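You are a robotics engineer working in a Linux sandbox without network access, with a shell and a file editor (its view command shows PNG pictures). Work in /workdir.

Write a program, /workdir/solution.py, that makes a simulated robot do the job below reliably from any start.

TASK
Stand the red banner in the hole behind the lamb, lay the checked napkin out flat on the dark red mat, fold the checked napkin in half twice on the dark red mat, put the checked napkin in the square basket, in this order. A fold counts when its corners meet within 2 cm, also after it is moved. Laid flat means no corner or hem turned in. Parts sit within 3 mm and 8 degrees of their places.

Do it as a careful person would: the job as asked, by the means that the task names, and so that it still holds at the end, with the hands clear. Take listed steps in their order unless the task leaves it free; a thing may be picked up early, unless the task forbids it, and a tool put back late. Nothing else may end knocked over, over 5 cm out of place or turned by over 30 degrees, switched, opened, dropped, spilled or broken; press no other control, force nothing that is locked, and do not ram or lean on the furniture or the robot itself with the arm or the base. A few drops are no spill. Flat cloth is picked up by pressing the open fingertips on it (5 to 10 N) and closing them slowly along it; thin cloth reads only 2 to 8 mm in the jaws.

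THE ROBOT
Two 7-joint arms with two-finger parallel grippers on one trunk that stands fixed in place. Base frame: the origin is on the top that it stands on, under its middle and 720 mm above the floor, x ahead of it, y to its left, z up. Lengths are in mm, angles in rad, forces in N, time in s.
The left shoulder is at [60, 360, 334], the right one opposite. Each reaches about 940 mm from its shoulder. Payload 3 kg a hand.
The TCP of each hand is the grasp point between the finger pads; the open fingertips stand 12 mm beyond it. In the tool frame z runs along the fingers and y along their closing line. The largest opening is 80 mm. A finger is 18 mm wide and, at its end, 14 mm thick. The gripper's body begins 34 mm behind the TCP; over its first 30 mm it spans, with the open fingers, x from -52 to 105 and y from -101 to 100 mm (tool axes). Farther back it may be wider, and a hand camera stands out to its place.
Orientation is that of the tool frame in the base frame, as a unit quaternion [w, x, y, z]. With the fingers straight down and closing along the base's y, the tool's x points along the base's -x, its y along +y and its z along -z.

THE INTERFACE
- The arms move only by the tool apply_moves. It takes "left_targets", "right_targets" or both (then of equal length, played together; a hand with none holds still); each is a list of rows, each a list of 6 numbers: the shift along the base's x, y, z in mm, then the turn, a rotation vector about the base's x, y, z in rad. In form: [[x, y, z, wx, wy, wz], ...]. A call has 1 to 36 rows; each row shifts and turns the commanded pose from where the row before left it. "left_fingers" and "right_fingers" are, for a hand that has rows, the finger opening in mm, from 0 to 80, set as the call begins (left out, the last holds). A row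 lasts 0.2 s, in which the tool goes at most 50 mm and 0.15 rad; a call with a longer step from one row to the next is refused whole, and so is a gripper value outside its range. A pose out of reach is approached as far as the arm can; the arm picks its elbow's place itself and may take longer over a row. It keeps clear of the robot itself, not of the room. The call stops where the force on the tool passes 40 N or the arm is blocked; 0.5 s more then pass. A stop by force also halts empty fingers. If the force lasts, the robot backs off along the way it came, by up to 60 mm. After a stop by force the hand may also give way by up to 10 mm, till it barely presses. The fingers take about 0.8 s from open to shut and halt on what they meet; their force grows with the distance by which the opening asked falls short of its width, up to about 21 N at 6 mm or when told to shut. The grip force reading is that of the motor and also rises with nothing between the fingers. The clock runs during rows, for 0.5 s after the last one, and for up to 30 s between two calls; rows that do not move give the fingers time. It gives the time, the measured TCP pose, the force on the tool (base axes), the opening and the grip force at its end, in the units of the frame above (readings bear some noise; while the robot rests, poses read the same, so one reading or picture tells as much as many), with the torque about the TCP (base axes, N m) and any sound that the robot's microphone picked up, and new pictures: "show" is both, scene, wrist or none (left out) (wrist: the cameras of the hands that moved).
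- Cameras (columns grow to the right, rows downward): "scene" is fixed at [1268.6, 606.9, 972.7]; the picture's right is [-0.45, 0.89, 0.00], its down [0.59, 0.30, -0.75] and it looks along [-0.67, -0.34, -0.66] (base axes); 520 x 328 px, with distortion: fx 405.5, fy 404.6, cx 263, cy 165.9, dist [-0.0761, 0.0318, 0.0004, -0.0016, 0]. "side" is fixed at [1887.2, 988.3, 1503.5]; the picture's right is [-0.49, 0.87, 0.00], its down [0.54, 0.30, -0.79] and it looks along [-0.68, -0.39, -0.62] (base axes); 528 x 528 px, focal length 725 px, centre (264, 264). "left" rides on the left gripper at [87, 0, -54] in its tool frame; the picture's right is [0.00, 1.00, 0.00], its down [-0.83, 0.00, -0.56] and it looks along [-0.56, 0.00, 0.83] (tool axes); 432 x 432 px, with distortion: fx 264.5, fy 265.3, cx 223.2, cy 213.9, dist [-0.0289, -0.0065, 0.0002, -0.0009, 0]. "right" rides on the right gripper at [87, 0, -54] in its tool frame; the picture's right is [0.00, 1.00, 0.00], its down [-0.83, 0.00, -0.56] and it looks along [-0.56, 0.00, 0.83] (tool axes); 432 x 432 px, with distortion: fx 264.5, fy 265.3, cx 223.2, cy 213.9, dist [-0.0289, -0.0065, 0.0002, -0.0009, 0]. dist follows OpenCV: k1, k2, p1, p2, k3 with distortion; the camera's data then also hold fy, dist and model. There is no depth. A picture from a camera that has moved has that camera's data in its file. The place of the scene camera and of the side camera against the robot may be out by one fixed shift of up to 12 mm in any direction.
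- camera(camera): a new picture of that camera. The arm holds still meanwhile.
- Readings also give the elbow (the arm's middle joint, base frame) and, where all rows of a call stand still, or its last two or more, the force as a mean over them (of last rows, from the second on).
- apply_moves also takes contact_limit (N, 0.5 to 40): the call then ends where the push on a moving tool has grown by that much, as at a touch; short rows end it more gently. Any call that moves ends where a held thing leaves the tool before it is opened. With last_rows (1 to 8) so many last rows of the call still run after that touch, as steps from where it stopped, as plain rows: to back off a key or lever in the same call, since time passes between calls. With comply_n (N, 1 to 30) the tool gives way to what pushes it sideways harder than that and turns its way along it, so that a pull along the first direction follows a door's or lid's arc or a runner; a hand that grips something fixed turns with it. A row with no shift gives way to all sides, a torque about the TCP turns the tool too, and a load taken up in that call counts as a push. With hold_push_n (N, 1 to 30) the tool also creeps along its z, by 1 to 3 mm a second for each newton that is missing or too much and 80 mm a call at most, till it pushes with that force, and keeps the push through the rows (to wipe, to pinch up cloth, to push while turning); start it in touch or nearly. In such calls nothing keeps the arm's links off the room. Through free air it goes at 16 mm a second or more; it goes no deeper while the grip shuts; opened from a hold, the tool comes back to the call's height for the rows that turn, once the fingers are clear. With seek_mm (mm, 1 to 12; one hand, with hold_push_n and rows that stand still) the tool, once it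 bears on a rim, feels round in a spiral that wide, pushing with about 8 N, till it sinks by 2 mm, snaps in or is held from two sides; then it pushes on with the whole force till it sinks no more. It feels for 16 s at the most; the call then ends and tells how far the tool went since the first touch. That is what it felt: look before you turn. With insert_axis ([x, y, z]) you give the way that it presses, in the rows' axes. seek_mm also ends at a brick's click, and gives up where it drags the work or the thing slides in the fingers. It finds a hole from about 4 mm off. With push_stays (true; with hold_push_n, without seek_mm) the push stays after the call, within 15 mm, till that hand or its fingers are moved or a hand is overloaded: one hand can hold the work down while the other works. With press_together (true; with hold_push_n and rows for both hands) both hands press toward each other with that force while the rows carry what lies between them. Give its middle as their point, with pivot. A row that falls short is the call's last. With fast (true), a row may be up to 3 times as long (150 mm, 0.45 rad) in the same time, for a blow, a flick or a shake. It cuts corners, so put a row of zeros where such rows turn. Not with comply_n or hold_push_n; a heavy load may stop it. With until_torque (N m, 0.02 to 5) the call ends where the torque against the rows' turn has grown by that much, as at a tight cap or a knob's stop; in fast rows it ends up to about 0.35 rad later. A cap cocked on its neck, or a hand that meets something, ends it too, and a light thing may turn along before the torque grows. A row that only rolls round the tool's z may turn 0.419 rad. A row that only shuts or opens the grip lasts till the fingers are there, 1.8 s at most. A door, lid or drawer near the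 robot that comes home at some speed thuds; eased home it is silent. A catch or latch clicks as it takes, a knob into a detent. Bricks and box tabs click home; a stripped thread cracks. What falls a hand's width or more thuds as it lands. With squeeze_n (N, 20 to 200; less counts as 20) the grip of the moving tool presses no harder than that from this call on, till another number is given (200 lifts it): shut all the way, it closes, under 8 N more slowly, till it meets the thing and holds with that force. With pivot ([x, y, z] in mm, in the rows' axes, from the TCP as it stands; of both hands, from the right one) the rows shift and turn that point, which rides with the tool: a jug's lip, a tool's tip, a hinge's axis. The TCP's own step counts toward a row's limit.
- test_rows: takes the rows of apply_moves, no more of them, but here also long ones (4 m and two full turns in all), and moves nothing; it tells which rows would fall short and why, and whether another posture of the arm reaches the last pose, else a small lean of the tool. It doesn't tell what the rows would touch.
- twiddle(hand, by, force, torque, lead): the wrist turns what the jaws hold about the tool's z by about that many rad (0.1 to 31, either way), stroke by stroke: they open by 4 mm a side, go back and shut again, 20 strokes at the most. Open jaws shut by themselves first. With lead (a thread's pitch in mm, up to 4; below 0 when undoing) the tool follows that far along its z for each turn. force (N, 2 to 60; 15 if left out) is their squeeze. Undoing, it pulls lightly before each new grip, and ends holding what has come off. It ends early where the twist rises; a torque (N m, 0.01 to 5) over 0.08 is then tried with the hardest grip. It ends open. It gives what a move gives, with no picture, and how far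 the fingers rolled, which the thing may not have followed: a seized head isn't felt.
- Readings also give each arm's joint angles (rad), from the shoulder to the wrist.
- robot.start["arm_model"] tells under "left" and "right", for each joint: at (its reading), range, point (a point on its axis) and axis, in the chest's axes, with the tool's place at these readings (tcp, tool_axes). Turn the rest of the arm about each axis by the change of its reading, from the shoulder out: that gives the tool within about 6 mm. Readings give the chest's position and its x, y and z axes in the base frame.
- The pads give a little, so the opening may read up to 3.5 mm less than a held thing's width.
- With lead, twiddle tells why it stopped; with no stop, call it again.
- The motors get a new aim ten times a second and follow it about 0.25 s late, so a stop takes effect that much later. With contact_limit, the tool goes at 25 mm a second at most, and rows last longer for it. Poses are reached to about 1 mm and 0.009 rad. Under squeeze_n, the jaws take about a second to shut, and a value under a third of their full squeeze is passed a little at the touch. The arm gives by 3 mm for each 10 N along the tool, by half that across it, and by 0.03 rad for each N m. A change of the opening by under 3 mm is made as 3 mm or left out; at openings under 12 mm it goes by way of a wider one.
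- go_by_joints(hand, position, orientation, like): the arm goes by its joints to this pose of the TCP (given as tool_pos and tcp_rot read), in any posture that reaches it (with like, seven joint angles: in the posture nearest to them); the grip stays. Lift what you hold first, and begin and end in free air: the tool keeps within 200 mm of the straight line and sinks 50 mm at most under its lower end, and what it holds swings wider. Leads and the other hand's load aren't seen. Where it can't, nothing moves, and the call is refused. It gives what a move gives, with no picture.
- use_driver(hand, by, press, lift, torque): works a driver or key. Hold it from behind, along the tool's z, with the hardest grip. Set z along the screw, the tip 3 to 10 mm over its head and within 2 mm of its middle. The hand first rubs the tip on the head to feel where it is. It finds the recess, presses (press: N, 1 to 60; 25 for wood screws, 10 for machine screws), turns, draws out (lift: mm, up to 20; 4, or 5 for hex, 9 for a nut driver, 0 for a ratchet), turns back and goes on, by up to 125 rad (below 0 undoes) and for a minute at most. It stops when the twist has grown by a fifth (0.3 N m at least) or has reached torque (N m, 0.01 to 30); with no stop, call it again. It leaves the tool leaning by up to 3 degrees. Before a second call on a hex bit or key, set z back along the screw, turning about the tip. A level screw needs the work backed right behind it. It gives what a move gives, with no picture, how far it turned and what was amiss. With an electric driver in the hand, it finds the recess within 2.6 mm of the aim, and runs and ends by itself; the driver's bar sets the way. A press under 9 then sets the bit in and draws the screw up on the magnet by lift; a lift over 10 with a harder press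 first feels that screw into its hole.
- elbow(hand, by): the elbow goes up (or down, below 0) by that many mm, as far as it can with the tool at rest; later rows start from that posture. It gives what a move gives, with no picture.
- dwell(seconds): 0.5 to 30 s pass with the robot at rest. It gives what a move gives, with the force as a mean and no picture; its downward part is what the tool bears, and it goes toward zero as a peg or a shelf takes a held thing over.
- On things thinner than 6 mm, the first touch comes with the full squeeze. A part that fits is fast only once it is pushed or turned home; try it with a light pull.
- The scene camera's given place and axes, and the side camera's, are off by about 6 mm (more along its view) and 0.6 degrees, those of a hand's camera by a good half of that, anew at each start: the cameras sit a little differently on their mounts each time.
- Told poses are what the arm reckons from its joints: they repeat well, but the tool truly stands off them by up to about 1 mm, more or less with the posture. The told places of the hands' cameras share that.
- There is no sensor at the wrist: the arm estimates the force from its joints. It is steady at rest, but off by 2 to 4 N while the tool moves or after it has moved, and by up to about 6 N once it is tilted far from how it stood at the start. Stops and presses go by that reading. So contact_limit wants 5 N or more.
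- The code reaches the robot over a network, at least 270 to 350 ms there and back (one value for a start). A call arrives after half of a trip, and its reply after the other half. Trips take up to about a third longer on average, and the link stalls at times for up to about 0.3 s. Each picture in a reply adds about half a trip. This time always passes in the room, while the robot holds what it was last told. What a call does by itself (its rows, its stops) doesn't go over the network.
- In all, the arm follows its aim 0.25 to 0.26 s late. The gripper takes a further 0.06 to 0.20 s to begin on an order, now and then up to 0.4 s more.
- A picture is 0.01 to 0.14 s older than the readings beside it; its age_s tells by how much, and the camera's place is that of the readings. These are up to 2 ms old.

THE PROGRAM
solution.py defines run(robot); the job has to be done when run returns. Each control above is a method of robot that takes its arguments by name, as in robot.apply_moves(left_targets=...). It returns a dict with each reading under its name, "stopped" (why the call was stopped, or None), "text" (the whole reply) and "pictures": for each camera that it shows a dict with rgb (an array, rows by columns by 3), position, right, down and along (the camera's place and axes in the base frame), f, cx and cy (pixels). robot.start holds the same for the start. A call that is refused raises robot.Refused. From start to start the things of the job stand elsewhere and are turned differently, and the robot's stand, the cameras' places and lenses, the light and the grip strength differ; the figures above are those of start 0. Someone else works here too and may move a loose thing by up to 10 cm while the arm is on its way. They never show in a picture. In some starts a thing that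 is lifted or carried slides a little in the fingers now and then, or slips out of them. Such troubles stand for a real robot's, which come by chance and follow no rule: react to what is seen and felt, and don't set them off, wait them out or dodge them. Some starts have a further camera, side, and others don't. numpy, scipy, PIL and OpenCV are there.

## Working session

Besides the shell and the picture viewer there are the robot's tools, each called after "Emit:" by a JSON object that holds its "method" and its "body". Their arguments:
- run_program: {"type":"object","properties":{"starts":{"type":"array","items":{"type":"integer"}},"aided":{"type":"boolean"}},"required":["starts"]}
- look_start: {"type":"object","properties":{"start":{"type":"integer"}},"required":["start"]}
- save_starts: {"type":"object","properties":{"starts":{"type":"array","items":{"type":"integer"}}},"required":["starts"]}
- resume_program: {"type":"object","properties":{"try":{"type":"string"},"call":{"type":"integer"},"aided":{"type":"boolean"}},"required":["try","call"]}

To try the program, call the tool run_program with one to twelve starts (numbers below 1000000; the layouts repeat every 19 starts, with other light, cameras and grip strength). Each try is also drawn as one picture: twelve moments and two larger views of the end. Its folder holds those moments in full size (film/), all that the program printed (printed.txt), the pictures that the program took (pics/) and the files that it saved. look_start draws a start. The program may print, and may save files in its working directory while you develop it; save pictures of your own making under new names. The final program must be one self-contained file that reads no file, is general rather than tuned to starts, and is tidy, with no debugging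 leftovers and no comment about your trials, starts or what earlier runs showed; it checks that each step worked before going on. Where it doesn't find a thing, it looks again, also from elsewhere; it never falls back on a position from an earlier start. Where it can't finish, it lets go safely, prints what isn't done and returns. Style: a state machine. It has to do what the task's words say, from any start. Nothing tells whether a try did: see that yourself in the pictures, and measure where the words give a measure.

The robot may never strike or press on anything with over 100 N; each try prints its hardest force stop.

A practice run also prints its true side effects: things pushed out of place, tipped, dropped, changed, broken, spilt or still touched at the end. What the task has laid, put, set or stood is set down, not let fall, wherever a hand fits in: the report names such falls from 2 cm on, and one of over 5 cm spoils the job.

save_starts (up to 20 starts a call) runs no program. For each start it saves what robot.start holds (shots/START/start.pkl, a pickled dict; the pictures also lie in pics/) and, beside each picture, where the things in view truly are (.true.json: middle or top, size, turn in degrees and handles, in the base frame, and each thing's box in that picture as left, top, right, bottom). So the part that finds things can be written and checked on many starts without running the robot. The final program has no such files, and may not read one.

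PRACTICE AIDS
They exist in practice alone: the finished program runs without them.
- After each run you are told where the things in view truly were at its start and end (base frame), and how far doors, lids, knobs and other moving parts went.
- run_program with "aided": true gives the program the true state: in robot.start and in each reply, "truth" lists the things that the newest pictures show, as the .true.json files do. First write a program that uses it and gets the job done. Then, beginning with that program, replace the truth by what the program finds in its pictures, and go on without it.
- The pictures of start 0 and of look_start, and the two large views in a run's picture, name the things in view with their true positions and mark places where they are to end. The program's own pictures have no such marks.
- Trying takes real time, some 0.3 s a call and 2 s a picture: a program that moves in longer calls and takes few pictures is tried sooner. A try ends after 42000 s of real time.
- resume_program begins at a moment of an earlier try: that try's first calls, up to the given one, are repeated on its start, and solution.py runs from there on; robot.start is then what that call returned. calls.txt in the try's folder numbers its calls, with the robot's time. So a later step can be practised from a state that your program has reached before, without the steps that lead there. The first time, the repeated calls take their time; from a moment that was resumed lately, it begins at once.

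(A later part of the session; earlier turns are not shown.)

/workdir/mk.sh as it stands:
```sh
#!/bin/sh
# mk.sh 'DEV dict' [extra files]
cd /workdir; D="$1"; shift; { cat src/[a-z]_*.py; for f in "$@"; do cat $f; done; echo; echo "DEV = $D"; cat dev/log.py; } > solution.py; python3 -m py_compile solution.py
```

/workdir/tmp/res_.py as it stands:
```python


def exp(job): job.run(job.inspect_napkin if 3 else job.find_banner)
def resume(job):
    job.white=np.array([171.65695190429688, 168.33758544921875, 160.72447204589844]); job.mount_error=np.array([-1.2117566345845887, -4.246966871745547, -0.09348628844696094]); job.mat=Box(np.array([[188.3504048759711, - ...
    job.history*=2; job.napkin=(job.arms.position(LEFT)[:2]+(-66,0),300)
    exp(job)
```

```bash
cd /workdir; cat src/b_vision.py; cat dev/log.py
```

```text
# ---------------------------------------------------------------- pictures

class View:
    """A picture of the left hand's camera with its geometry; the table's grey has colour 1, 1, 1."""

    def __init__(self, reply, white, mount_error):
        picture = reply['pictures'][LEFT]
        w, x, y, z = reply['left_tcp_rot']
        self.tool_rotation = Rotation.from_quat([x, y, z, w]).as_matrix()
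        self.tool_position = np.array(reply['left_tool_pos'], float)
        self.pads = self.tool_position + self.tool_rotation @ PADS_IN_TOOL
        shift, tilt = mount_error @ self.tool_rotation.T
        tilt = Rotation.from_rotvec(tilt)
        self.origin = self.pads + tilt.apply(picture['position'] + shift - self.pads)
        self.axes = tilt.apply([picture['right'], picture['down'], picture['along']])
        self.focal = picture['f']
        self.lens = np.array([[self.focal, 0, picture['cx']],
                              [0, picture.get('fy') or self.focal, picture['cy']], [0, 0, 1.0]])
        dist = picture.get('dist')
        self.dist = np.zeros(5) if dist is None else np.array(dist, float)
        self.rgb = cv2.GaussianBlur((np.asarray(picture['rgb']) / white).astype(np.float32), (0, 0), 0.6)
        self.clear = self._past_fingers(reply['left_gripper_width'])

    def _past_fingers(self, opening):
        """The pixels that the hand itself does not hide."""
        clear = np.ones(self.rgb.shape[:2], np.uint8)
        half = opening / 2 - 4
        tips = np.array([[11.0, -half, 13.0], [11.0, half, 13.0]]) @ self.tool_rotation.T
        (left, row), (right, _) = self.pixel(self.tool_position + tips).astype(int)
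        clear[row:, :left] = clear[row:, right:] = clear[row + 115:] = 0
        return clear

    def pixel(self, points):
        local = (np.asarray(points, float) - self.origin) @ self.axes.T
        depth = np.maximum(local[..., 2], 1e-3)
        x, y = np.clip(local[..., 0] / depth, -3, 3), np.clip(local[..., 1] / depth, -3, 3)
        k1, k2, p1, p2, k3 = self.dist
        r2 = np.minimum(x * x + y * y, 2.0)
        gain = 1 + r2 * (k1 + r2 * (k2 + r2 * k3))
        bent = np.stack([x * gain + 2 * p1 * x * y + p2 * (r2 + 2 * x * x),
                         y * gain + 2 * p2 * x * y + p1 * (r2 + 2 * y * y)], -1)
        return bent * np.diag(self.lens)[:2] + self.lens[:2, 2]

    def ray(self, pixels):
        pixels = np.asarray(pixels, float)
        flat = cv2.undistortPoints(pixels.reshape(-1, 1, 2), self.lens, self.dist).reshape(-1, 2)
        rays = np.c_[flat, np.ones(len(flat))] @ self.axes
        return (rays / np.linalg.norm(rays, axis=1, keepdims=True)).reshape(pixels.shape[:-1] + (3,))

    def on_level(self, pixels, z):
        rays = self.ray(pixels)
        return self.origin + rays * (z - self.origin[2]) / np.minimum(rays[..., 2:], -1e-3)

    def scale(self, point):
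        """Pixels per mm at a point."""
        return self.focal / max((point - self.origin) @ self.axes[2], 1.0)

    def sample(self, grid):
        """The colours at a grid of points, and which of the points are in clear view."""
        u, v = np.moveaxis(self.pixel(grid).astype(np.float32), -1, 0)
        return (cv2.remap(self.rgb, u, v, cv2.INTER_LINEAR),
                cv2.remap(self.clear, u, v, cv2.INTER_NEAREST) > 0)


class Plan:
    """A square of a view, redrawn from straight above at the level of its centre."""

    def __init__(self, view, centre, half, cell=1.0):
        self.low, self.cell = np.asarray(centre[:2], float) - half, cell
        ticks = np.arange(0, 2 * half, cell)
        x, y = np.meshgrid(ticks + self.low[0], ticks + self.low[1])
        self.rgb, self.seen = view.sample(np.dstack([x, y, np.full_like(x, centre[2])]))

    def disc(self, diameter):
        size = int(diameter / self.cell) | 1
        return cv2.getStructuringElement(cv2.MORPH_ELLIPSE, (size, size))

    def closed(self, mask, diameter):
        return cv2.morphologyEx(mask.astype(np.uint8), cv2.MORPH_CLOSE, self.disc(diameter)) > 0

    def opened(self, mask, diameter):
        return cv2.morphologyEx(mask.astype(np.uint8), cv2.MORPH_OPEN, self.disc(diameter)) > 0

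    def within(self, polygon):
        mask = np.zeros(self.seen.shape, np.uint8)
        return cv2.fillPoly(mask, [np.round((polygon - self.low) / self.cell).astype(np.int32)], 1) > 0

    def outlines(self, mask):
        """The outlines of a mask's patches in the base frame, anticlockwise, the largest first."""
        found = cv2.findContours(mask.astype(np.uint8), cv2.RETR_EXTERNAL, cv2.CHAIN_APPROX_NONE)[0]
        found = sorted(found, key=cv2.contourArea, reverse=True)
        return [c[::-1, 0] * self.cell + self.low for c in found]


class Box:
    """The smallest rectangle round an outline; size[0] runs along yaw, which lies near the base's x."""

    def __init__(self, outline):
        self.yaw = nearest_turn(cv2.minAreaRect(outline.astype(np.float32))[2], 0, 90)
        self.axes = np.array([heading(self.yaw), heading(self.yaw + 90)])
        local = outline @ self.axes.T
        self.size = local.max(0) - local.min(0)
        self.centre = (local.max(0) + local.min(0)) / 2 @ self.axes

    def facing(self, about):
        """The outward bearing of the side that faces most nearly that way."""
        return nearest_turn(self.yaw, about, 90)

    def corners(self, margin=0.0):
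        signs = np.array([[-1, -1], [1, -1], [1, 1], [-1, 1]])
        return self.centre + signs * (self.size / 2 + margin) @ self.axes

    def nearest(self, point, margin):
        half = self.size / 2 + margin
        return self.centre + np.clip((point - self.centre) @ self.axes.T, -half, half) @ self.axes

    def holds(self, points, margin=0.0):
        return bool((np.abs((points - self.centre) @ self.axes.T) <= self.size / 2 + margin).all())


def area(outline):
    return cv2.contourArea(outline.astype(np.float32))


def centroid(outline):
    moments = cv2.moments(outline.astype(np.float32))
    return np.array([moments['m10'], moments['m01']]) / moments['m00']


def channels(rgb):
    return np.moveaxis(rgb, -1, 0)


def is_red(rgb):
    r, g, b = channels(rgb)
    return (g < 0.55 * r) & (b < 0.6 * r) & (r > 0.12)


def is_green(rgb):
    r, g, b = channels(rgb)
    return (g > 1.25 * r) & (g > 1.5 * b) & (g > r + 0.06)


def is_yellow(rgb, dimmest=0.5):
    r, g, b = channels(rgb)
    return (g > 0.52 * r) & (g < r) & (b < 0.36 * g) & (r > dimmest)


def is_wood(rgb, palest):
    r, g, b = channels(rgb)
    return (g > 0.55 * r) & (g < 0.92 * r) & (b < palest * r) & (r > 0.5)


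def is_brown(rgb):
    r, g, b = channels(rgb)
    return (g > 0.5 * r) & (g < 0.87 * r) & (b < 0.78 * r) & (r < 0.75)


def is_blue(rgb):
    r, _, b = channels(rgb)
    return b > 1.2 * r + 0.04


def patches(mask, least):
    """The pixels (column, row) of each connected patch of a mask, the largest first."""
    labels, _ = ndimage.label(mask)
    found = []
    for number, (rows, columns) in enumerate(ndimage.find_objects(labels), 1):
        pixels = np.argwhere(labels[rows, columns] == number)[:, ::-1] + (columns.start, rows.start)
        if len(pixels) >= least:
            found.append(pixels)
    return sorted(found, key=len, reverse=True)


def triangulate(sightings):
    """The point nearest to the rays of some (view, pixel) pairs, and by how much they miss it."""
    across = [(np.eye(3) - np.outer(v.ray(p), v.ray(p)), v.origin) for v, p in sightings]
    point = np.linalg.lstsq(sum(m for m, _ in across), sum(m @ o for m, o in across), rcond=None)[0]
    return point, max(norm(m @ (point - o)) for m, o in across)


def table_colour(view):
    """The colour of the grey table under the camera, or None."""
    plan = Plan(view, at(view.origin, 0), 260, 4)
    colours = plan.rgb[plan.seen]
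    colours = colours[(colours.min(1) > 0.55 * colours.max(1)) & (colours.min(1) > 45)]
    if len(colours) < 500:
        return None
    return np.median(colours / colours[:, 1:2], 0) * np.percentile(colours[:, 1], 60)


def find_mount_error(view):
    """How far the camera sits from its told place, from the open black pads seen against the mat."""
    r, g, _ = channels(view.rgb)
    redness = r - g
    dark = (redness < 0.5 * np.median(redness[view.clear > 0])) & (g < 0.42)
    dark[:int(view.lens[1, 2]) + 40] = False
    pads = patches(ndimage.binary_opening(dark, np.ones((5, 5))), 1200)
    if len(pads) != 2:
        return None
    first, second = view.ray(sorted((p.mean(0) for p in pads), key=lambda p: p[0])) @ view.tool_rotation
    far = np.linalg.lstsq(np.c_[-first, second], [0, PADS_APART, 0], rcond=None)[0]
    camera = (view.origin - view.tool_position) @ view.tool_rotation
    error = PADS_IN_TOOL - camera - (first * far[0] + second * far[1]) / 2
    return error if norm(error) < 18 else None


def find_mount_tilt(view, seen, true):
    """The camera's turn about the finger pads, in tool axes, that takes a point as seen to its true place."""
    return np.cross(unit(seen - view.pads), unit(true - view.pads)) @ view.tool_rotation


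def find_mat(view):
    """The box round as much of the mat as the view shows, or None."""
    plan = Plan(view, at(view.origin, MAT_TOP), 480, 2)
    outlines = plan.outlines(plan.opened(is_red(plan.rgb) & plan.seen, 24))
    if not outlines or area(outlines[0]) < 22000:
        return None
    return Box(outlines[0])


def find_basket(view):
    """The box round the basket's rim, or None. The pale floor beyond the table must not count as wood."""
    plan = Plan(view, at(view.origin, BASKET_RIM), 440, 2)
    boxes = []
    for palest in (0.7, 0.62, 0.55):
        wood = ndimage.binary_fill_holes(plan.closed(plan.opened(is_wood(plan.rgb, palest) & plan.seen, 4), 22))
        boxes += [Box(outline) for mask in (plan.opened(wood, 50), wood) for outline in plan.outlines(mask)[:3]]
    boxes = [box for box in boxes if np.abs(box.size - BASKET_SIDE).max() < 15]
    return min(boxes, key=lambda box: norm(box.size - BASKET_SIDE), default=None)


def find_hole(view):
    """The mouth of the hole, a black disc in the lamb's green base, or None."""
    green = is_green(view.rgb)
    brightness = view.rgb[..., 1]
    dark = brightness < 0.45 * ndimage.grey_closing(brightness, 19)
    rows, columns = np.indices(green.shape)
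    for pixels in patches(dark & (view.clear > 0), 8):
        centre = pixels.mean(0)
        radius = HOLE_RADIUS * view.scale(view.on_level(centre, HOLE_TOP))
        if not 0.3 < len(pixels) / (np.pi * radius ** 2) < 1.8:
            continue
        for _ in range(3):
            distance = np.hypot(columns - centre[0], rows - centre[1])
            ring = (distance > radius + 1.5) & (distance < radius + 3)
            weight = np.clip(0.8 - brightness / max(np.median(brightness[ring]), 0.01), 1e-6, 0.6)
            centre = np.array(ndimage.center_of_mass(weight * (distance < radius + 2.5))[::-1])
        if green[ring].mean() > 0.65 and dark[ring].mean() < 0.05:
            return view.on_level(centre, HOLE_TOP)
    return None


def find_lamb(view):
    """Roughly where the lamb's green base is, or None."""
    plan = Plan(view, at(view.origin, HOLE_TOP), 440, 2)
    for outline in plan.outlines(plan.closed(is_green(plan.rgb) & plan.seen, 30)):
        box = Box(outline)
        if area(outline) > 700 and box.size.max() < 150 and box.size.min() < 85:
            return box.centre
    return None


def find_block(view):
    """Roughly where the dark block is that the banner first stands in, or None."""
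    plan = Plan(view, at(view.origin, BLOCK_TOP), 440, 2)
    solid = plan.opened(plan.closed(plan.opened(is_brown(plan.rgb) & plan.seen, 10), 16), 26)
    for outline in plan.outlines(solid):
        box = Box(outline)
        if area(outline) > 1300 and box.size.max() < 95:
            return box.centre
    return None


def yellow_spots(view, near, z, reach):
    """The small yellow patches that would lie within reach of a place if they were at height z."""
    spots = []
    for pixels in patches(is_yellow(view.rgb) & (view.clear > 0), 12):
        place = view.on_level(pixels.mean(0), z)
        if np.ptp(pixels, axis=0).max() / view.scale(place) < 34 and norm(place[:2] - near[:2]) < reach:
            spots.append(pixels.mean(0))
    return spots


def find_ball(views, near):
    """The ball on top of an upright banner that stands at about a given place, or None."""
    sightings = [(view, pixel) for view in views for pixel in yellow_spots(view, near, BALL_HEIGHT, 35)]
    fits = [triangulate(pair) for pair in combinations(sightings, 2) if pair[0][0] is not pair[1][0]]
    fits = [(miss + 0.3 * abs(point[2] - BALL_HEIGHT), point) for point, miss in fits]
    miss, point = min(fits, key=lambda fit: fit[0], default=(np.inf, None))
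    return point if miss < 3.5 else None


def find_flag(views, ball):
    """The bearing of an upright banner's flag, from the yellow cross on it, or None."""
    offsets = [(view.on_level(pixel, CROSS_HEIGHT) - ball)[:2]
               for view in views for pixel in yellow_spots(view, ball, CROSS_HEIGHT, CROSS_OUT + 7)
               if norm(pixel - view.pixel(ball)) > 1.5 * BALL_RADIUS * view.scale(ball)]
    offsets = [offset for offset in offsets if norm(offset) > CROSS_OUT - 7]
    return bearing(np.mean(offsets, 0)) if offsets else None


def find_held_ball(view):
    """The pixel of the ball of a banner between the fingers, or None."""
    yellow = is_yellow(view.rgb, dimmest=0.15)
    yellow[:int(view.pixel(view.tool_position)[1]) - 40] = False
    depth = ndimage.distance_transform_edt(ndimage.binary_fill_holes(yellow))
    if depth.max() < 12:
        return None
    return np.argwhere(depth > depth.max() - 1.5).mean(0)[::-1]


def find_foot(view):
    """The pixel of the middle of a held pole's foot, seen against the lamb's base, or None."""
    r, g, b = channels(view.rgb)
    wood = np.minimum(r, 1.4 * g) - b
    column, row = view.pixel(view.tool_position + view.tool_rotation @ [9, 0, 16]).astype(int)
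    strip = np.zeros(wood.shape, bool)
    strip[:row, column - 26:column + 27] = True
    poles = [p for p in patches(strip & (wood > 0.3), 300) if p[:, 1].max() > row - 25]
    if not poles:
        return None
    top = poles[0][:, 1].min()
    middle = int(round(poles[0][poles[0][:, 1] < top + 8, 0].mean()))
    if top < 8:
        return None
    across = wood[top + 4:top + 9, middle - 9:middle + 10].mean(0)
    weight = np.clip(across / across.max() - 0.35, 0, 0.3)
    along = wood[top - 6:top + 7, middle - 1:middle + 2].mean(1)
    behind, level = along[:3].mean(), along[-3:].mean()
    if level < behind + 0.15 or weight[0] + weight[-1] > 0.2:
        return None
    end = top + 6.5 - np.clip((along - behind) / (level - behind) * 2 - 0.5, 0, 1).sum()
    radius = POLE_RADIUS * view.scale(view.tool_position - (POLE_LENGTH - GRIP_BELOW_BALL) * UP)
    return np.array([middle + weight @ np.arange(-9, 10) / weight.sum(), end + radius])


def find_held_pole(view):
    """The foot and the upward axis of a pole that runs through the TCP, or None."""
    ball_pixel, foot_pixel = find_held_ball(view), find_foot(view)
    if ball_pixel is None or foot_pixel is None:
        return None
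    to_ball, to_foot = view.ray([ball_pixel, foot_pixel])
    axis = UP
    for _ in range(8):
        ball = to_ball * np.linalg.lstsq(np.c_[to_ball, -axis], view.tool_position - view.origin, rcond=None)[0][0]
        along = ball @ to_foot
        foot = to_foot * (along + np.sqrt(max(POLE_LENGTH ** 2 - ball @ ball + along ** 2, 0)))
        axis = unit(ball - foot)
    return view.origin + foot, axis


# ======== development only
import pickle, traceback, time
_F = open('log.txt', 'w')
def LOG(*a): print(*a, file=_F, flush=True)
TR = {}; KEEP = []; STATE = ['']; NCALL = [0]
def _rel(C):
    a = 45 if C[0, 1] < 250 else 90; M = np.array([at(heading(a), 0), at(heading(a + 90), 0), UP])
    return ''.join('(%d,%d,%d)' % tuple(np.round(M @ (C[i] - C[0]))) for i in (3, 2, 1))
def _nap():
    t = TR.get('checked napkin')
    if not t: return ''
    C = np.array(t['own_corners']); d = lambda i, j: norm(C[i] - C[j])
    if max(d(*k) for k in combinations(range(4),2))<90: return 'nap Q%d c1=%s top%d rel3,2,1 %s' % (max(d(*k) for k in combinations(range(4),2)), '%d,%d,%d' % tuple(C[1]), t['top_z'], _rel(C))
    if max(d(0,3),d(1,2))<90: return 'nap H c0=%s c1=%s top%d 3-0 %s 2-1 %s' % ('%d,%d,%d' % tuple(C[0]), '%d,%d,%d' % tuple(C[1]), t['top_z'], '(%d,%d,%d)' % tuple(C[3]-C[0]), '(%d,%d,%d)' % tuple(C[2]-C[1]))
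    return 'nap %s top%d open%.2f d01,23,03,12,02,13=%s' % (' '.join('%d,%d,%d' % tuple(p) for p in C), t['top_z'], t['lies_open'], [round(d(*k)) for k in ((0,1),(2,3),(0,3),(1,2),(0,2),(1,3))])
def _short():
    t = TR.get('checked napkin')
    if not t: return ''
    C = np.array(t['own_corners']); D = sorted(round(norm(C[i] - C[j])) for i, j in combinations(range(4), 2))
    return '%.2f%s' % (t['lies_open'], '/%d' % D[-1] if D[-1] < 80 else '/%d,%d' % (D[0], D[1]) if D[1] < 60 else '')
_send = Arms.send
def send(self, rows, fingers=None, **o):
    if DEV.get('pics') and STATE[0] in DEV['pics']: o['show'] = 'both'
    before = self.reply
    try: _send(self, rows, fingers, **o)
    finally:
        Q = self.reply; NCALL[0] += 1
        LOG('  #%d t%.0f' % (NCALL[0], Q['t']), ' | '.join('%s %s F%s w%.1f j%.1f' % (h[0], Q[h + '_tool_pos'], [round(f) for f in Q[h + '_wrist_force']], Q[h + '_gripper_width'], Q[h + '_joint angles'][2]) for h in rows), Q['stopped'] or '', *[l for l in Q['text'].split('\n') if 'sound' in l or 'short' in l])
        if Q is not before and Q.get('pictures'):
            for t in Q.get('truth') or []:
                if 'centre' in t and t['name'] in ('checked napkin', 'easter banner', 'plaster lamb', 'square basket', 'banner block', 'dark red mat'):
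                    old = TR.get(t['name']); TR[t['name']] = t
                    if t['name'] == 'checked napkin':
                        if not old or old['own_corners'] != t['own_corners']: LOG('     ', _nap())
                    elif not old or norm(np.subtract(old['centre'], t['centre'])) > 1.5: LOG('     ', t['name'], t['centre'], t['yaw'], t['tilt'], t['foot_top_z'])
            q = dict(Q); q['pictures'] = {k: v for k, v in Q['pictures'].items() if k == LEFT}; KEEP.append((NCALL[0], STATE[0], q))
Arms.send = send
_untw = Arms.untwist
def untw(self, h):
    b = self.reply[h + '_joint angles']; _untw(self, h)
    if b is not self.reply[h + '_joint angles']: NCALL[0] += 1; LOG('  #%d untwist' % NCALL[0], h, b, self.reply[h + '_joint angles']); TRACE.append('U' + h[0])
Arms.untwist = untw
class Stop(BaseException): pass
TRACE = []
def _wrap(name):
    f = getattr(Job, name)
    def g(self):
        if name in DEV.get('stop', ()) and self.visits[name] >= DEV['stop'][name]: raise Stop
        STATE[0] = name; LOG('==', name, 'after call', NCALL[0])
        pickle.dump({k: v for k, v in vars(self).items() if k in ('white', 'mount_error', 'hole', 'ball', 'steps_done')} | {'mat': self.mat and self.mat.corners()}, open('state.pkl', 'wb'))
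        try: return f(self)
        finally:
            if name in ('inspect_napkin', 'inspect_basket') and isinstance(self.napkin, Napkin):
                n = self.napkin; LOG('   seen share %.3f' % n.share, 'box', n.box.size.round(), 'sides', [(round(s.length), round(s.bend), round(s.first.angle)) for s in n.sides()], 'corners', [s.first.point.round().tolist() for s in n.sides()])
                TRACE.append('[%s]' % (_short() + (_rel(np.array(TR['checked napkin']['own_corners'])) if TR and self.history[-2:][0] in ('fold_again', 'draw_into_basket', 'return_basket') else '')))
            elif name not in ('survey','take_banner','check_banner'): TRACE.append(name[:4])
    g.__name__ = name; setattr(Job, name, g)
for _n in [n for n in vars(Job) if n.split('_')[0] in ('survey', 'find', 'take', 'plant', 'inspect', 'fetch', 'spread', 'fold', 'tow', 'raise', 'shake', 'open', 'smooth', 'tidy', 'stroke', 'nip', 'bring', 'draw', 'return') or n in ('check_banner', 'check_basket')]: _wrap(_n)
CYCLE = [0]
def PAR(name, default):
    if '=' in name: LOG('   ', name); TRACE.append(name)
    V = DEV.get('V', [{}]); return V[CYCLE[0] % len(V)].get(name, DEV.get(name, default))
LAY = {0: {'plaster lamb': [226.0, 230.0], 'dark red mat': [447.0, -151.0], 'banner block': [432.0, 241.0]}, 1: {'plaster lamb': [292.0, 217.0], 'dark red mat': [414.0, -150.0], 'banner block': [433.0, 227.0]}, 2: {'plaster lamb': [277.0, 204.0], 'dark red mat': [414.0, -145.0], 'banner block': [406.0, 241.0]}, 3: {'plaster lamb': [225.0, 224.0], 'banner block': [433.0, 244.0], 'dark red mat': [419.0, -157.0]}, 4: {'plaster lamb': [275.0, 246.0], 'dark red mat': [438.0, -153.0], 'banner block': [438.0, 236.0]}, 5: {'plaster lamb': [269.0, 225.0], 'banner block': [438.0, 254.0], 'dark red mat': [398.0, -149.0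]}, 6: {'plaster lamb': [268.0, 437.0], 'dark red mat': [394.0, 46.0]}, 7: {'plaster lamb': [273.0, 198.0], 'dark red mat': [402.0, -154.0], 'banner block': [405.0, 243.0]}, 8: {'plaster lamb': [288.0, 199.0], 'dark red mat': [413.0, -155.0], 'banner block': [449.0, 230.0]}, 9: {'plaster lamb': [278.0, 445.0], 'dark red mat': [394.0, 48.0]}, 10: {'plaster lamb': [241.0, 214.0], 'banner block': [451.0, 239.0], 'dark red mat': [405.0, -152.0]}, 11: {'plaster lamb': [214.0, 226.0], 'dark red mat': [414.0, -150.0], 'banner block': [357.0, 249.0]}, 12: {'plaster lamb': [257.0, 237.0], 'banner block': [457.0, 228.0], 'dark red mat': [417.0, -155.0]}, 13: {'plaster lamb': [285.0, 226.0], 'banner block': [435.0, 232.0], 'dark red mat': [447.0, -157.0]}, 14: {'plaster lamb': [251.0, 217.0], 'banner block': [411.0, 229.0], 'dark red mat': [420.0, -154.0]}, 15: {'plaster lamb': [286.0, 211.0], 'banner block': [467.0, 235.0], 'dark red mat': [432.0, -155.0]}, 16: {'plaster lamb': [229.0, 228.0], 'banner block': [343.0, 251.0], 'dark red mat': [404.0, -149.0]}, 17: {'plaster lamb': [267.0, 217.0], 'dark red mat': [424.0, -152.0], 'banner block': [383.0, 232.0]}, 18: {'plaster lamb': [271.0, 226.0], 'dark red mat': [406.0, -148.0], 'banner block': [404.0, 245.0]}}
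def run(robot):
    if 'R' in DEV:
        T = {t['name']: t['centre'][:2] for t in robot.start['truth'] if 'centre' in t}
        lay = min(LAY, key=lambda s: np.mean([norm(np.subtract(T[n], p)) for n, p in LAY[s].items() if n in T]))
        DEV.update(DEV['R'][(lay - DEV['first']) % 19 % len(DEV['R'])]); TRACE.append(str(DEV['R'][(lay - DEV['first']) % 19 % len(DEV['R'])]).replace("'", '').replace(' ', ''))
        LOG('PARS', TRACE[-1])
    job = Job(robot); t0 = time.time()
    try:
        if 'resume' in DEV: DEV['resume'](job)
        else: job.run()
    except Stop: pass
    except Exception: print(traceback.format_exc()[-900:])
    print(*TRACE, 't=%.0f' % job.arms.reply['t'], 'real %.0f' % (time.time() - t0))
    pickle.dump((job.white, job.mount_error, job.mat and job.mat.corners(), KEEP), open('keep.pkl', 'wb'))
```

```bash
cd /workdir; ls runs | tail -12; ls dev; cat dev/tb.sh; cat dev/res.py; grep -v '^  #' runs/148_start258/log.txt | tail -50 | cut -c1-200
```

```text
144_start224
145_start224
146_start224
147_start222
148_start251
148_start252
148_start253
148_start254
148_start255
148_start256
148_start257
148_start258
all2.py
b2.py
base.py
bias.py
bias2.py
bl.py
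cam.py
cs.py
cz.py
e1.py
e10.py
e11.py
e12.py
e13.py
e14.py
e15.py
e16.py
e17.py
e18.py
e19.py
e2.py
e20.py
e21.py
e22.py
e23.py
e24.py
e25.py
e26.py
e27.py
e28.py
e29.py
e3.py
e30.py
e31.py
e32.py
e33.py
e34.py
e35.py
e4.py
e5.py
e6.py
e7.py
e8.py
e9.py
ed.py
f1.py
f2.py
film.py
fl.py
fm.py
fs.py
fz.py
hf.py
hv.py
iv.py
ivs.sh
jj.py
k.py
kin.py
l2.sh
lg.sh
lib.py
ln.py
log.py
lr.py
lr2.py
ls.py
mont.py
ph.py
ph2.py
pk.py
pp.py
pz.py
qg.py
qv.py
res.py
rp.py
sc.py
seq.py
sets.py
sg.py
st.py
summ.py
t1.py
t2.py
t3.py
t4.py
t5.py
t6.py
t7.py
tb.sh
tw.py
wp.py
wr.py
ws.sh
wv.py
wz.py
x.py
x1.py
x10.py
x11.py
x12.py
x13.py
x14.py
x15.py
x16.py
x17.py
x18.py
x19.py
x2.py
x20.py
x21.py
x22.py
x23.py
x24.py
x25.py
x26.py
x27.py
x28.py
x29.py
x3.py
x30.py
x31.py
x32.py
x33.py
x34.py
x35.py
x36.py
x37.py
x38.py
x39.py
x4.py
x40.py
x41.py
x42.py
x43.py
x44.py
x45.py
x46.py
x47.py
x48.py
x49.py
x5.py
x50.py
x51.py
x6.py
x7.py
x8.py
x9.py
#!/bin/bash
# tb.sh RUN: flat corner heights, fold-1 jaws/offsets, fold-2 jaws/offsets
cd /workdir
for d in runs/$(printf %03d $1)_start*; do f=$d/log.txt; echo -n "${d##*start}: "; grep -E "^ +nap [0-9]" $f | tail -1 | awk '{split($2,a,",");split($3,b,",");split($4,c,",");split($5,d,","); printf "z[%s %s %s %s] ", a[3],b[3],c[3],d[3]}'
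sed -n '/== fold_once/,/== inspect/p' $f | grep -E " 1(69|70|71)\.[0-9]\]" | tail -1 | grep -oE "w[0-9.]+" | tr '\n' ' '
grep -E "^ +nap H" $f | head -1 | awk '{printf "%s %s  ", $7,$9}'
sed -n '/== fold_again/,/== inspect/p' $f | grep -E " 1(69|70|71)\.[0-9]\]" | head -1 | grep -oE "w[0-9.]+" | tr '\n' ' '
grep -E "^ +nap Q" $f | head -1 | awk '{printf "%s %s %s", $2,$4,$6}';  echo; done
# res.py RUN START steps_done 'DEV extras' [files]: builds a solution that resumes with exp(job) (default: run from inspect_napkin)
import sys,pickle,subprocess,numpy as np
run,start,done=map(int,sys.argv[1:4]); w,e,mat,_=pickle.load(open('/workdir/runs/%03d_start%d/keep.pkl'%(run,start),'rb'))
e=e if e.ndim>1 else np.array([e,np.zeros(3)])
open('/workdir/tmp/res_.py','w').write(f'''

def exp(job): job.run(job.inspect_napkin if {done} else job.find_banner)
def resume(job):
    job.white=np.array({w.tolist()}); job.mount_error=np.array({e.tolist()}); job.mat=Box(np.array({mat.tolist()})); job.steps_done={done}; job.hole=np.array({pickle.load(open('/workdir/runs/%03d_start%d/state.pkl'%(run,start),'rb'))['hole'].tolist()})
    job.history*=2; job.napkin=(job.arms.position(LEFT)[:2]+(-66,0),300)
    exp(job)
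''')
subprocess.run(['/workdir/mk.sh',"{'resume':resume,%s}"%sys.argv[4],'tmp/res_.py']+sys.argv[5:])
== inspect_napkin after call 20
   seen share 0.395 box [214. 221.] sides [(216, 20, 90), (165, 21, 107), (199, 25, 77), (170, 11, 92)] corners [[686.0, 198.0], [680.0, 413.0], [516.0, 429.0], [519.0, 230.0]]
== fetch_napkin after call 24
== inspect_napkin after call 31
      nap 542,78,5 460,-9,5 361,-273,5 593,-216,5 top32 open0.74 d01,23,03,12,02,13=[120, 239, 298, 282, 395, 246]
   seen share 0.701 box [248. 311.] sides [(298, 6, 91), (193, 5, 77), (297, 19, 97), (238, 12, 87)] corners [[593.0, -216.0], [542.0, 78.0], [357.0, 23.0], [362.0, -274.0]]
== spread_napkin after call 34
== inspect_napkin after call 49
      nap 630,114,5 335,107,5 334,-192,12 628,-184,5 top12 open1.00 d01,23,03,12,02,13=[295, 294, 298, 299, 426, 413]
   seen share 0.951 box [299. 310.] sides [(297, 8, 90), (294, 10, 81), (300, 5, 86), (296, 8, 83)] corners [[628.0, -184.0], [629.0, 114.0], [335.0, 107.0], [332.0, -193.0]]
== smooth_napkin after call 51
== inspect_napkin after call 57
      nap 644,116,5 346,108,5 342,-189,12 639,-188,5 top12 open1.00 d01,23,03,12,02,13=[298, 297, 304, 297, 429, 416]
   seen share 0.959 box [303. 312.] sides [(303, 9, 87), (298, 13, 75), (298, 5, 85), (300, 7, 82)] corners [[640.0, -187.0], [644.0, 116.0], [346.0, 107.0], [340.0, -190.0]]
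== fold_once after call 59
    -4,-1=
== inspect_napkin after call 71
      nap H c0=625,17,5 c1=325,17,6 top17 3-0 (-7,-7,0) 2-1 (-6,-2,-1)
   seen share 0.491 box [310. 155.] sides [(151, 6, 86), (306, 5, 76), (150, 4, 83), (306, 4, 83)] corners [[619.0, -133.0], [626.0, 17.0], [319.0, 18.0], [313.0, -132.0]]
== fold_again after call 74
== inspect_napkin after call 86
      nap Q19 c1=357,-131,8 top33 rel3,2,1 (-4,-9,1)(-10,-17,1)(-6,-16,3)
   seen share 0.255 box [156. 164.] sides [(151, 13, 116), (142, 7, 91), (164, 11, 106), (129, 3, 92)] corners [[552.0, -138.0], [458.0, -20.0], [353.0, -115.0], [466.0, -234.0]]
== nip_corners after call 88
    s0=0.27/20
      nap Q17 c1=349,-123,10 top34 rel3,2,1 (-7,-8,3)(-11,-13,1)(-13,-10,5)
    s16=0.27/17
== inspect_basket after call 95
   seen share 0.247 box [155. 157.] sides [(156, 8, 102), (145, 14, 90), (141, 7, 129), (137, 5, 96)] corners [[551.0, -141.0], [452.0, -20.0], [354.0, -127.0], [447.0, -231.0]]
== bring_basket after call 97
== inspect_basket after call 104
      square basket [620.0, 29.0, 19.0] -139.0 0 [4.0, 34.0]
   seen share 0.247 box [155. 157.] sides [(156, 8, 102), (145, 13, 90), (142, 7, 128), (137, 5, 95)] corners [[551.0, -141.0], [453.0, -21.0], [353.0, -126.0], [448.0, -231.0]]
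== draw_into_basket after call 106
    g3.7=
    g1.8=
== inspect_basket after call 122
      nap Q44 c1=532,23,14 top39 rel3,2,1 (-14,-24,0)(-21,-36,0)(-18,-40,4)
   seen share 0.251 box [182. 155.] sides [(135, 7, 97), (135, 7, 94), (130, 9, 93), (184, 23, 101)] corners [[639.0, -73.0], [719.0, 35.0], [632.0, 138.0], [522.0, 69.0]]
== nip_corners after call 126
    s26=0.26/44
      nap Q38 c1=528,27,14 top34 rel3,2,1 (-14,-24,1)(-18,-35,0)(-16,-35,4)
    s26=0.28/39
== inspect_basket after call 133
   seen share 0.264 box [154. 180.] sides [(158, 12, 99), (120, 12, 101), (181, 19, 95), (134, 6, 102)] corners [[721.0, 32.0], [611.0, 145.0], [518.0, 67.0], [635.0, -71.0]]
== return_basket after call 135
== inspect_basket after call 142
      nap Q39 c1=303,341,10 top30 rel3,2,1 (-12,-26,1)(-15,-37,0)(-13,-37,4)
      square basket [362.0, 412.0, 15.0] -90.0 0 [0.0, 30.0]
   seen share 0.258 box [178. 153.] sides [(134, 5, 102), (154, 12, 99), (118, 12, 101), (179, 21, 100)] corners [[446.0, 358.0], [423.0, 490.0], [269.0, 479.0], [267.0, 362.0]]
```

```bash
cd /workdir; for f in qg wv wz iv seq bias2; do echo "--- $f"; cat dev/$f.py; done; cat dev/ed.py; cd dev; python3 bias2.py 148
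```

```text
--- qg
# qg.py STATE size RUN:starts ... : the packet as first seen after a state, runway upward
from k import *
import re
ims=[]; S=int(sys.argv[2])
for a in sys.argv[3:]:
  a=a.split(':'); run=int(a[0])
  for s in (map(int,a[1].split(',')) if len(a)>1 else starts(run)):
    k=K(run,s); L=open('/workdir/runs/%03d_start%d/log.txt'%(run,s)).read()
    m=re.search(r'== %s\w* after call (\d+)'%sys.argv[1],L)
    if not m: continue
    c=int(m[1])
    for n,st,q in k.keep:
        if n<=c or 'left' not in q['pictures'] or not st.startswith('inspect'): continue
        v=View(q,k.white,k.err)
        if v.origin[2]<400: break
    t=thing(q,'checked napkin'); C=np.array(t['own_corners']); 
    P=Plan(v,at(t['centre'],8),140,0.5); im=u8(P.rgb*0.9)
    for p,col in zip(C,((0,255,0),(0,0,255),(0,255,255),(255,255,0))): cv2.circle(im,tuple(((p[:2]-P.low)*2).astype(int).tolist()),3,col,-1)
    im=cv2.warpAffine(im[::-1].copy(),cv2.getRotationMatrix2D((280,280),45,1),(560,560))[70:490,70:490]
    im=cv2.resize(im,(S,S),interpolation=cv2.INTER_AREA)
    cv2.putText(im,'%d:%d Q%d'%(run,s,max(norm(p-r) for p in C for r in C)),(3,14),0,0.5,(0,255,255),1); ims.append(im)
sheet(ims,1400//(S+4))
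--- wv
# wv.py RUN cam slice size [per row]: whole pictures of one camera, upright
from k import *
S=int(sys.argv[4]); ims=[]
for a in sys.argv[1].split(','):
  a=a.split(':')
  for d in sorted(glob.glob('/workdir/runs/%03d_start%s'%(int(a[0]),a[1] if len(a)>1 else '*'))):
    fs=[f for f in sorted(glob.glob(d+'/pics/*_%s.png'%sys.argv[2])) if '/000_' not in f]; fs=eval('np.array(fs)[%s]'%sys.argv[3])
    for f in fs:
        im=cv2.imread(f); im=im[90:290,120:360] if sys.argv[2]=='scene' else im[::-1,::-1]
        im=cv2.resize(im,(S,S*im.shape[0]//im.shape[1]),interpolation=cv2.INTER_AREA); cv2.putText(im,a[0]+' '+d[-3:]+' '+f.split('/')[-1][:3],(3,12),0,0.4,(0,255,255),1); ims.append(im)
sheet(ims,1400//(S+4))
--- wz
# wz.py RUN slice size: both wrist cameras near the fingers
from k import *
S=int(sys.argv[3]); ims=[]
for r in sys.argv[1].split(','):
  for d in sorted(glob.glob('/workdir/runs/%03d_start*'%int(r))):
    for cam in (sys.argv[4:] or ('right','left')):
        fs=[f for f in sorted(glob.glob(d+'/pics/*_%s.png'%cam)) if '/000_' not in f]; fs=eval('np.array(fs)[%s]'%sys.argv[2])
        ims+=[cv2.resize(cv2.imread(f)[::-1,::-1][20:200,40:400],(S,S//2),interpolation=cv2.INTER_AREA) for f in fs]
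sheet(ims,len(fs)*max(1,1400//(S+4)//len(fs)))
--- iv
# iv.py RUN[:starts] [scale]: plan views of every inspection that differs from the one before
from k import *
a=sys.argv[1].split(':'); run=int(a[0]); rows=[]; S=int((sys.argv+[0,0])[2] or 170)
for s in (map(int,a[1].split(',')) if len(a)>1 else starts(run)):
    k=K(run,s); ims=[]; L=open('/workdir/runs/%03d_start%d/log.txt'%(run,s)).read().split('\n')
    acts=[(int(l.split()[-1]),l.split()[1]) for l in L if l.startswith('==') and 'inspect' not in l and 'check_b' not in l]; shots={}
    for n,st,q in k.keep:
        if st in ('inspect_napkin','check_basket'): shots[([(0,'')]+[x for x in acts if x[0]<n])[-1]]=(n,q)
    for (c,name),(n,q) in shots.items():
        v=View(q,k.white,k.err); t=thing(q,'checked napkin'); N=find_napkin(v,[k.mat],5.3); c=N.box.centre if N else v.origin
        half=230 if N is None or N.box.size.max()>220 else 130
        P=Plan(v,at(c,5),half,1); im=u8(P.rgb)
        im=cv2.resize(np.ascontiguousarray(im.transpose(1,0,2)),(S,S),interpolation=cv2.INTER_AREA)
        if t:
            for i,p in enumerate(t['own_corners']): cv2.circle(im,tuple(((np.array(p[:2])-P.low)*S/2/half)[::-1].astype(int).tolist()),2,(0,255,0),-1)
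        cv2.putText(im,'%d %s %d'%(s,name[:6],n),(3,12),0,0.4,(0,255,255),1); ims.append(im)
    ims=eval('ims[%s]'%(sys.argv+[':']*3)[3]) if len(sys.argv)>3 else ims
    for i in range(0,len(ims),10): rows.append(hcat(ims[i:i+10]))
PER=int(sys.argv[4]) if len(sys.argv)>4 else 1
cv2.imwrite('/workdir/tmp/m.png',vcat([hcat(rows[i:i+PER]) for i in range(0,len(rows),PER)]))
--- seq
# seq.py FIRST [LAST]: corner offsets after each state from fold 2 on
import glob,re,sys
for d in sorted(glob.glob('/workdir/runs/*_start*')):
    n=int(d.split('/')[-1][:3])
    if n<int(sys.argv[1]) or n>int((sys.argv+[999])[2]): continue
    try: L=open(d+'/log.txt').read()
    except: continue
    out=[];cur=None
    for l in L.split('\n'):
        m=re.match(r'== (\w+)',l)
        if m and not m[1].startswith('inspect'): out.append([m[1][:4],None])
        m=re.search(r'nap (Q\d+).*rel3,2,1 (\S+)',l)
        if m and out: out[-1][1]=m[1]+m[2]
    out=[o for o in out if o[1] and o[0] not in ('brin',)]
    if len(out)>1: print(d.split('/')[-1].replace('_start',':'),*[a+' '+b for a,b in out])
--- bias2
from k import *
import re
out=[];B=[]
for d in sorted(glob.glob('/workdir/runs/*_start*')):
    n=int(d.split('/')[-1][:3]); s=int(d.split('start')[1])
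    if n not in map(int,sys.argv[1:]): continue
    L=open(d+'/log.txt').read(); m=re.search(r'== fold_once after call (\d+)',L)
    if not m: continue
    k=K(n,s); c=int(m[1]); b=L[m.end():]
    q=[q for nn,st,q in k.keep if nn<=c][-1]; v=View(q,k.white,k.err); N=find_napkin(v,[k.mat],5.3)
    C=np.array(thing(q,'checked napkin')['own_corners']); P=np.array([N.corner_toward(heading(a)).point for a in (45,135,225,315)])
    e=(P-C[:,:2])[C[:,2]<7]; h=re.search(r'3-0 (\S+) 2-1 (\S+)',b); c=eval(h[1]) if h else (-7,-7); bad=abs(c[0]+7)+abs(c[1]+7)>8
    out.append('%s%d %+.1f,%+.1f'%('*' if bad else '',s,*e.mean(0))); B.append(e.mean(0))
print(' | '.join(out)); print(np.mean(B,0),np.std(B,0))
A,B,C,D=('/workdir/src/'+n for n in ('a_core.py','b_vision.py','c_cloth.py','d_job.py'))
def sub(f,a,b):
    s=open(f).read(); assert s.count(a)==1,(f,a,s.count(a)); open(f,'w').write(s.replace(a,b))
def span(f,a,z,b):
    s=open(f).read(); i=s.index(a); j=s.index(z,i+1); open(f,'w').write(s[:i]+b+s[j:])
251 -0.1,-0.4 | 252 -0.0,+0.3 | 253 -0.9,-0.1 | 254 -0.5,-0.9 | 255 -0.6,+0.9 | 256 -0.6,+0.8 | 258 +0.1,-0.0
[-0.4  0.1] [0.3 0.6]
```

```bash
cd /workdir/dev; python3 seq.py 140; python3 qg.py bring 196 148; cp ../tmp/m.png ../tmp/m1.png; python3 qg.py draw 196 148; python3 -c "
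import cv2,numpy as np
a=cv2.imread('/workdir/tmp/m1.png');b=cv2.imread('/workdir/tmp/m.png');cv2.imwrite('/workdir/tmp/m.png',np.vstack([a,b]))"; sed -n '/== draw_into/,/== inspect/p' ../runs/148_start258/log.txt | cut -c1-170
```

```text
148:251 fold Q23(-2,-6,1)(-10,-21,3)(-4,-19,11) nip_ Q13(-1,-4,-2)(-4,-12,-6)(-3,-10,-4) draw Q19(2,-6,-1)(1,-19,-2)(2,-16,-2) nip_ Q11(4,-5,-1)(4,-10,2)(3,-10,4) retu Q10(3,-5,-2)(4,-10,1)(3,-9,3)
148:252 fold Q22(-6,-12,0)(-10,-20,1)(-5,-18,2) nip_ Q10(-6,-6,-6)(-7,-7,-3)(-8,-6,-2) draw Q21(1,-13,-1)(0,-20,-1)(0,-21,1) nip_ Q13(3,-8,-5)(4,-10,-3)(3,-13,0) retu Q12(3,-8,-5)(4,-10,-4)(3,-12,0)
148:253 fold Q30(-9,-13,0)(-17,-25,2)(-11,-21,2) nip_ Q11(-4,-4,-3)(-4,-10,-4)(-6,-8,-2) draw Q26(1,-9,-2)(4,-26,-3)(1,-25,-2) nip_ Q28(-1,-8,-7)(0,-27,-8)(-1,-24,-7) retu Q27(-2,-9,-6)(0,-27,-7)(-1,-25,-5)
148:254 fold Q25(-4,-12,1)(-11,-23,2)(-6,-20,3) nip_ Q9(-2,-5,-3)(-5,-8,-1)(-6,-6,2) draw Q21(-1,-11,-1)(-1,-22,0)(-2,-21,2) nip_ Q13(3,-7,-4)(6,-11,-3)(1,-10,-2) retu Q13(2,-7,-3)(5,-12,-3)(1,-11,-2)
148:255 fold Q18(-4,-7,0)(-8,-16,1)(-6,-17,3) nip_ Q13(-4,-3,-1)(-9,-9,1)(-10,-7,4) draw Q27(-3,-11,-1)(-6,-25,0)(-5,-26,7) nip_ Q13(-1,-8,5)(0,-10,4)(-3,-11,6) retu Q13(-1,-9,4)(-1,-11,3)(-3,-12,5)
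148:256 fold Q22(-4,-9,1)(-8,-21,1)(-4,-20,4) nip_ Q16(-3,-6,-5)(-8,-11,-8)(-8,-8,-3) draw Q18(-1,-8,-2)(-1,-18,-3)(-4,-18,1) nip_ Q14(1,-6,-4)(1,-12,-4)(-4,-13,6) retu Q14(1,-7,-4)(1,-13,-4)(-3,-14,0)
148:258 fold Q19(-4,-9,1)(-10,-17,1)(-6,-16,3) nip_ Q17(-7,-8,3)(-11,-13,1)(-13,-10,5) draw Q44(-14,-24,0)(-21,-36,0)(-18,-40,4) nip_ Q38(-14,-24,1)(-18,-35,0)(-16,-35,4) retu Q39(-12,-26,1)(-15,-37,0)(-13,-37,4)
== draw_into_basket after call 106
  #107 t350 l [452.1, -28.2, 199.6] F[0, 1, -1] w41.8 j-0.1 
  #108 t355 r [536.9, -118.5, 199.9] F[0, 0, 0] w41.8 j-0.4 
  #109 t357 l [452.2, -27.4, 58.9] F[1, 0, -1] w41.8 j0.2 | r [536.8, -118.5, 58.9] F[1, -2, 0] w41.8 j-0.3 
  #110 t360 l [452.4, -28.1, 21.8] F[-1, 0, -1] w41.8 j0.2 
  #111 t361 l [450.4, -29.6, 21.8] F[-1, 0, -1] w27.8 j0.2 
  #112 t362 l [448.5, -31.7, 21.6] F[-1, 0, -1] w13.8 j0.2 
  #113 t363 l [446.2, -34.0, 25.1] F[-2, 1, 6] w3.7 j0.2 
    g3.7=
  #114 t366 l [446.0, -32.8, 86.3] F[0, 1, -1] w1.9 j0.1 
  #115 t369 r [536.4, -118.4, 28.2] F[0, 0, 1] w41.8 j-0.3 
  #116 t370 r [530.5, -123.6, 28.4] F[2, 2, 1] w27.8 j-0.3 
  #117 t371 r [524.8, -128.8, 28.3] F[0, 2, 0] w13.8 j-0.3 
  #118 t373 r [518.6, -133.8, 28.0] F[0, 1, 1] w1.8 j-0.3 
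    g1.8=
  #119 t376 r [518.2, -133.9, 86.5] F[0, 0, 1] w1.8 j-0.3 
  #120 t383 l [629.0, 117.5, 31.2] F[-1, 0, 4] w1.9 j0.3 | r [709.3, 25.3, 30.4] F[-2, 0, 6] w1.8 j-0.2 
  #121 t384 l [628.9, 118.8, 31.3] F[0, 2, -3] w23.9 j0.3 | r [709.4, 25.2, 32.1] F[-1, 0, 1] w23.8 j-0.2 
  #122 t387 l [629.0, 118.8, 200.6] F[1, 0, 0] w23.9 j0.4 | r [709.2, 25.0, 200.3] F[0, 0, 1] w23.8 j-0.3 
== inspect_basket after call 122
```

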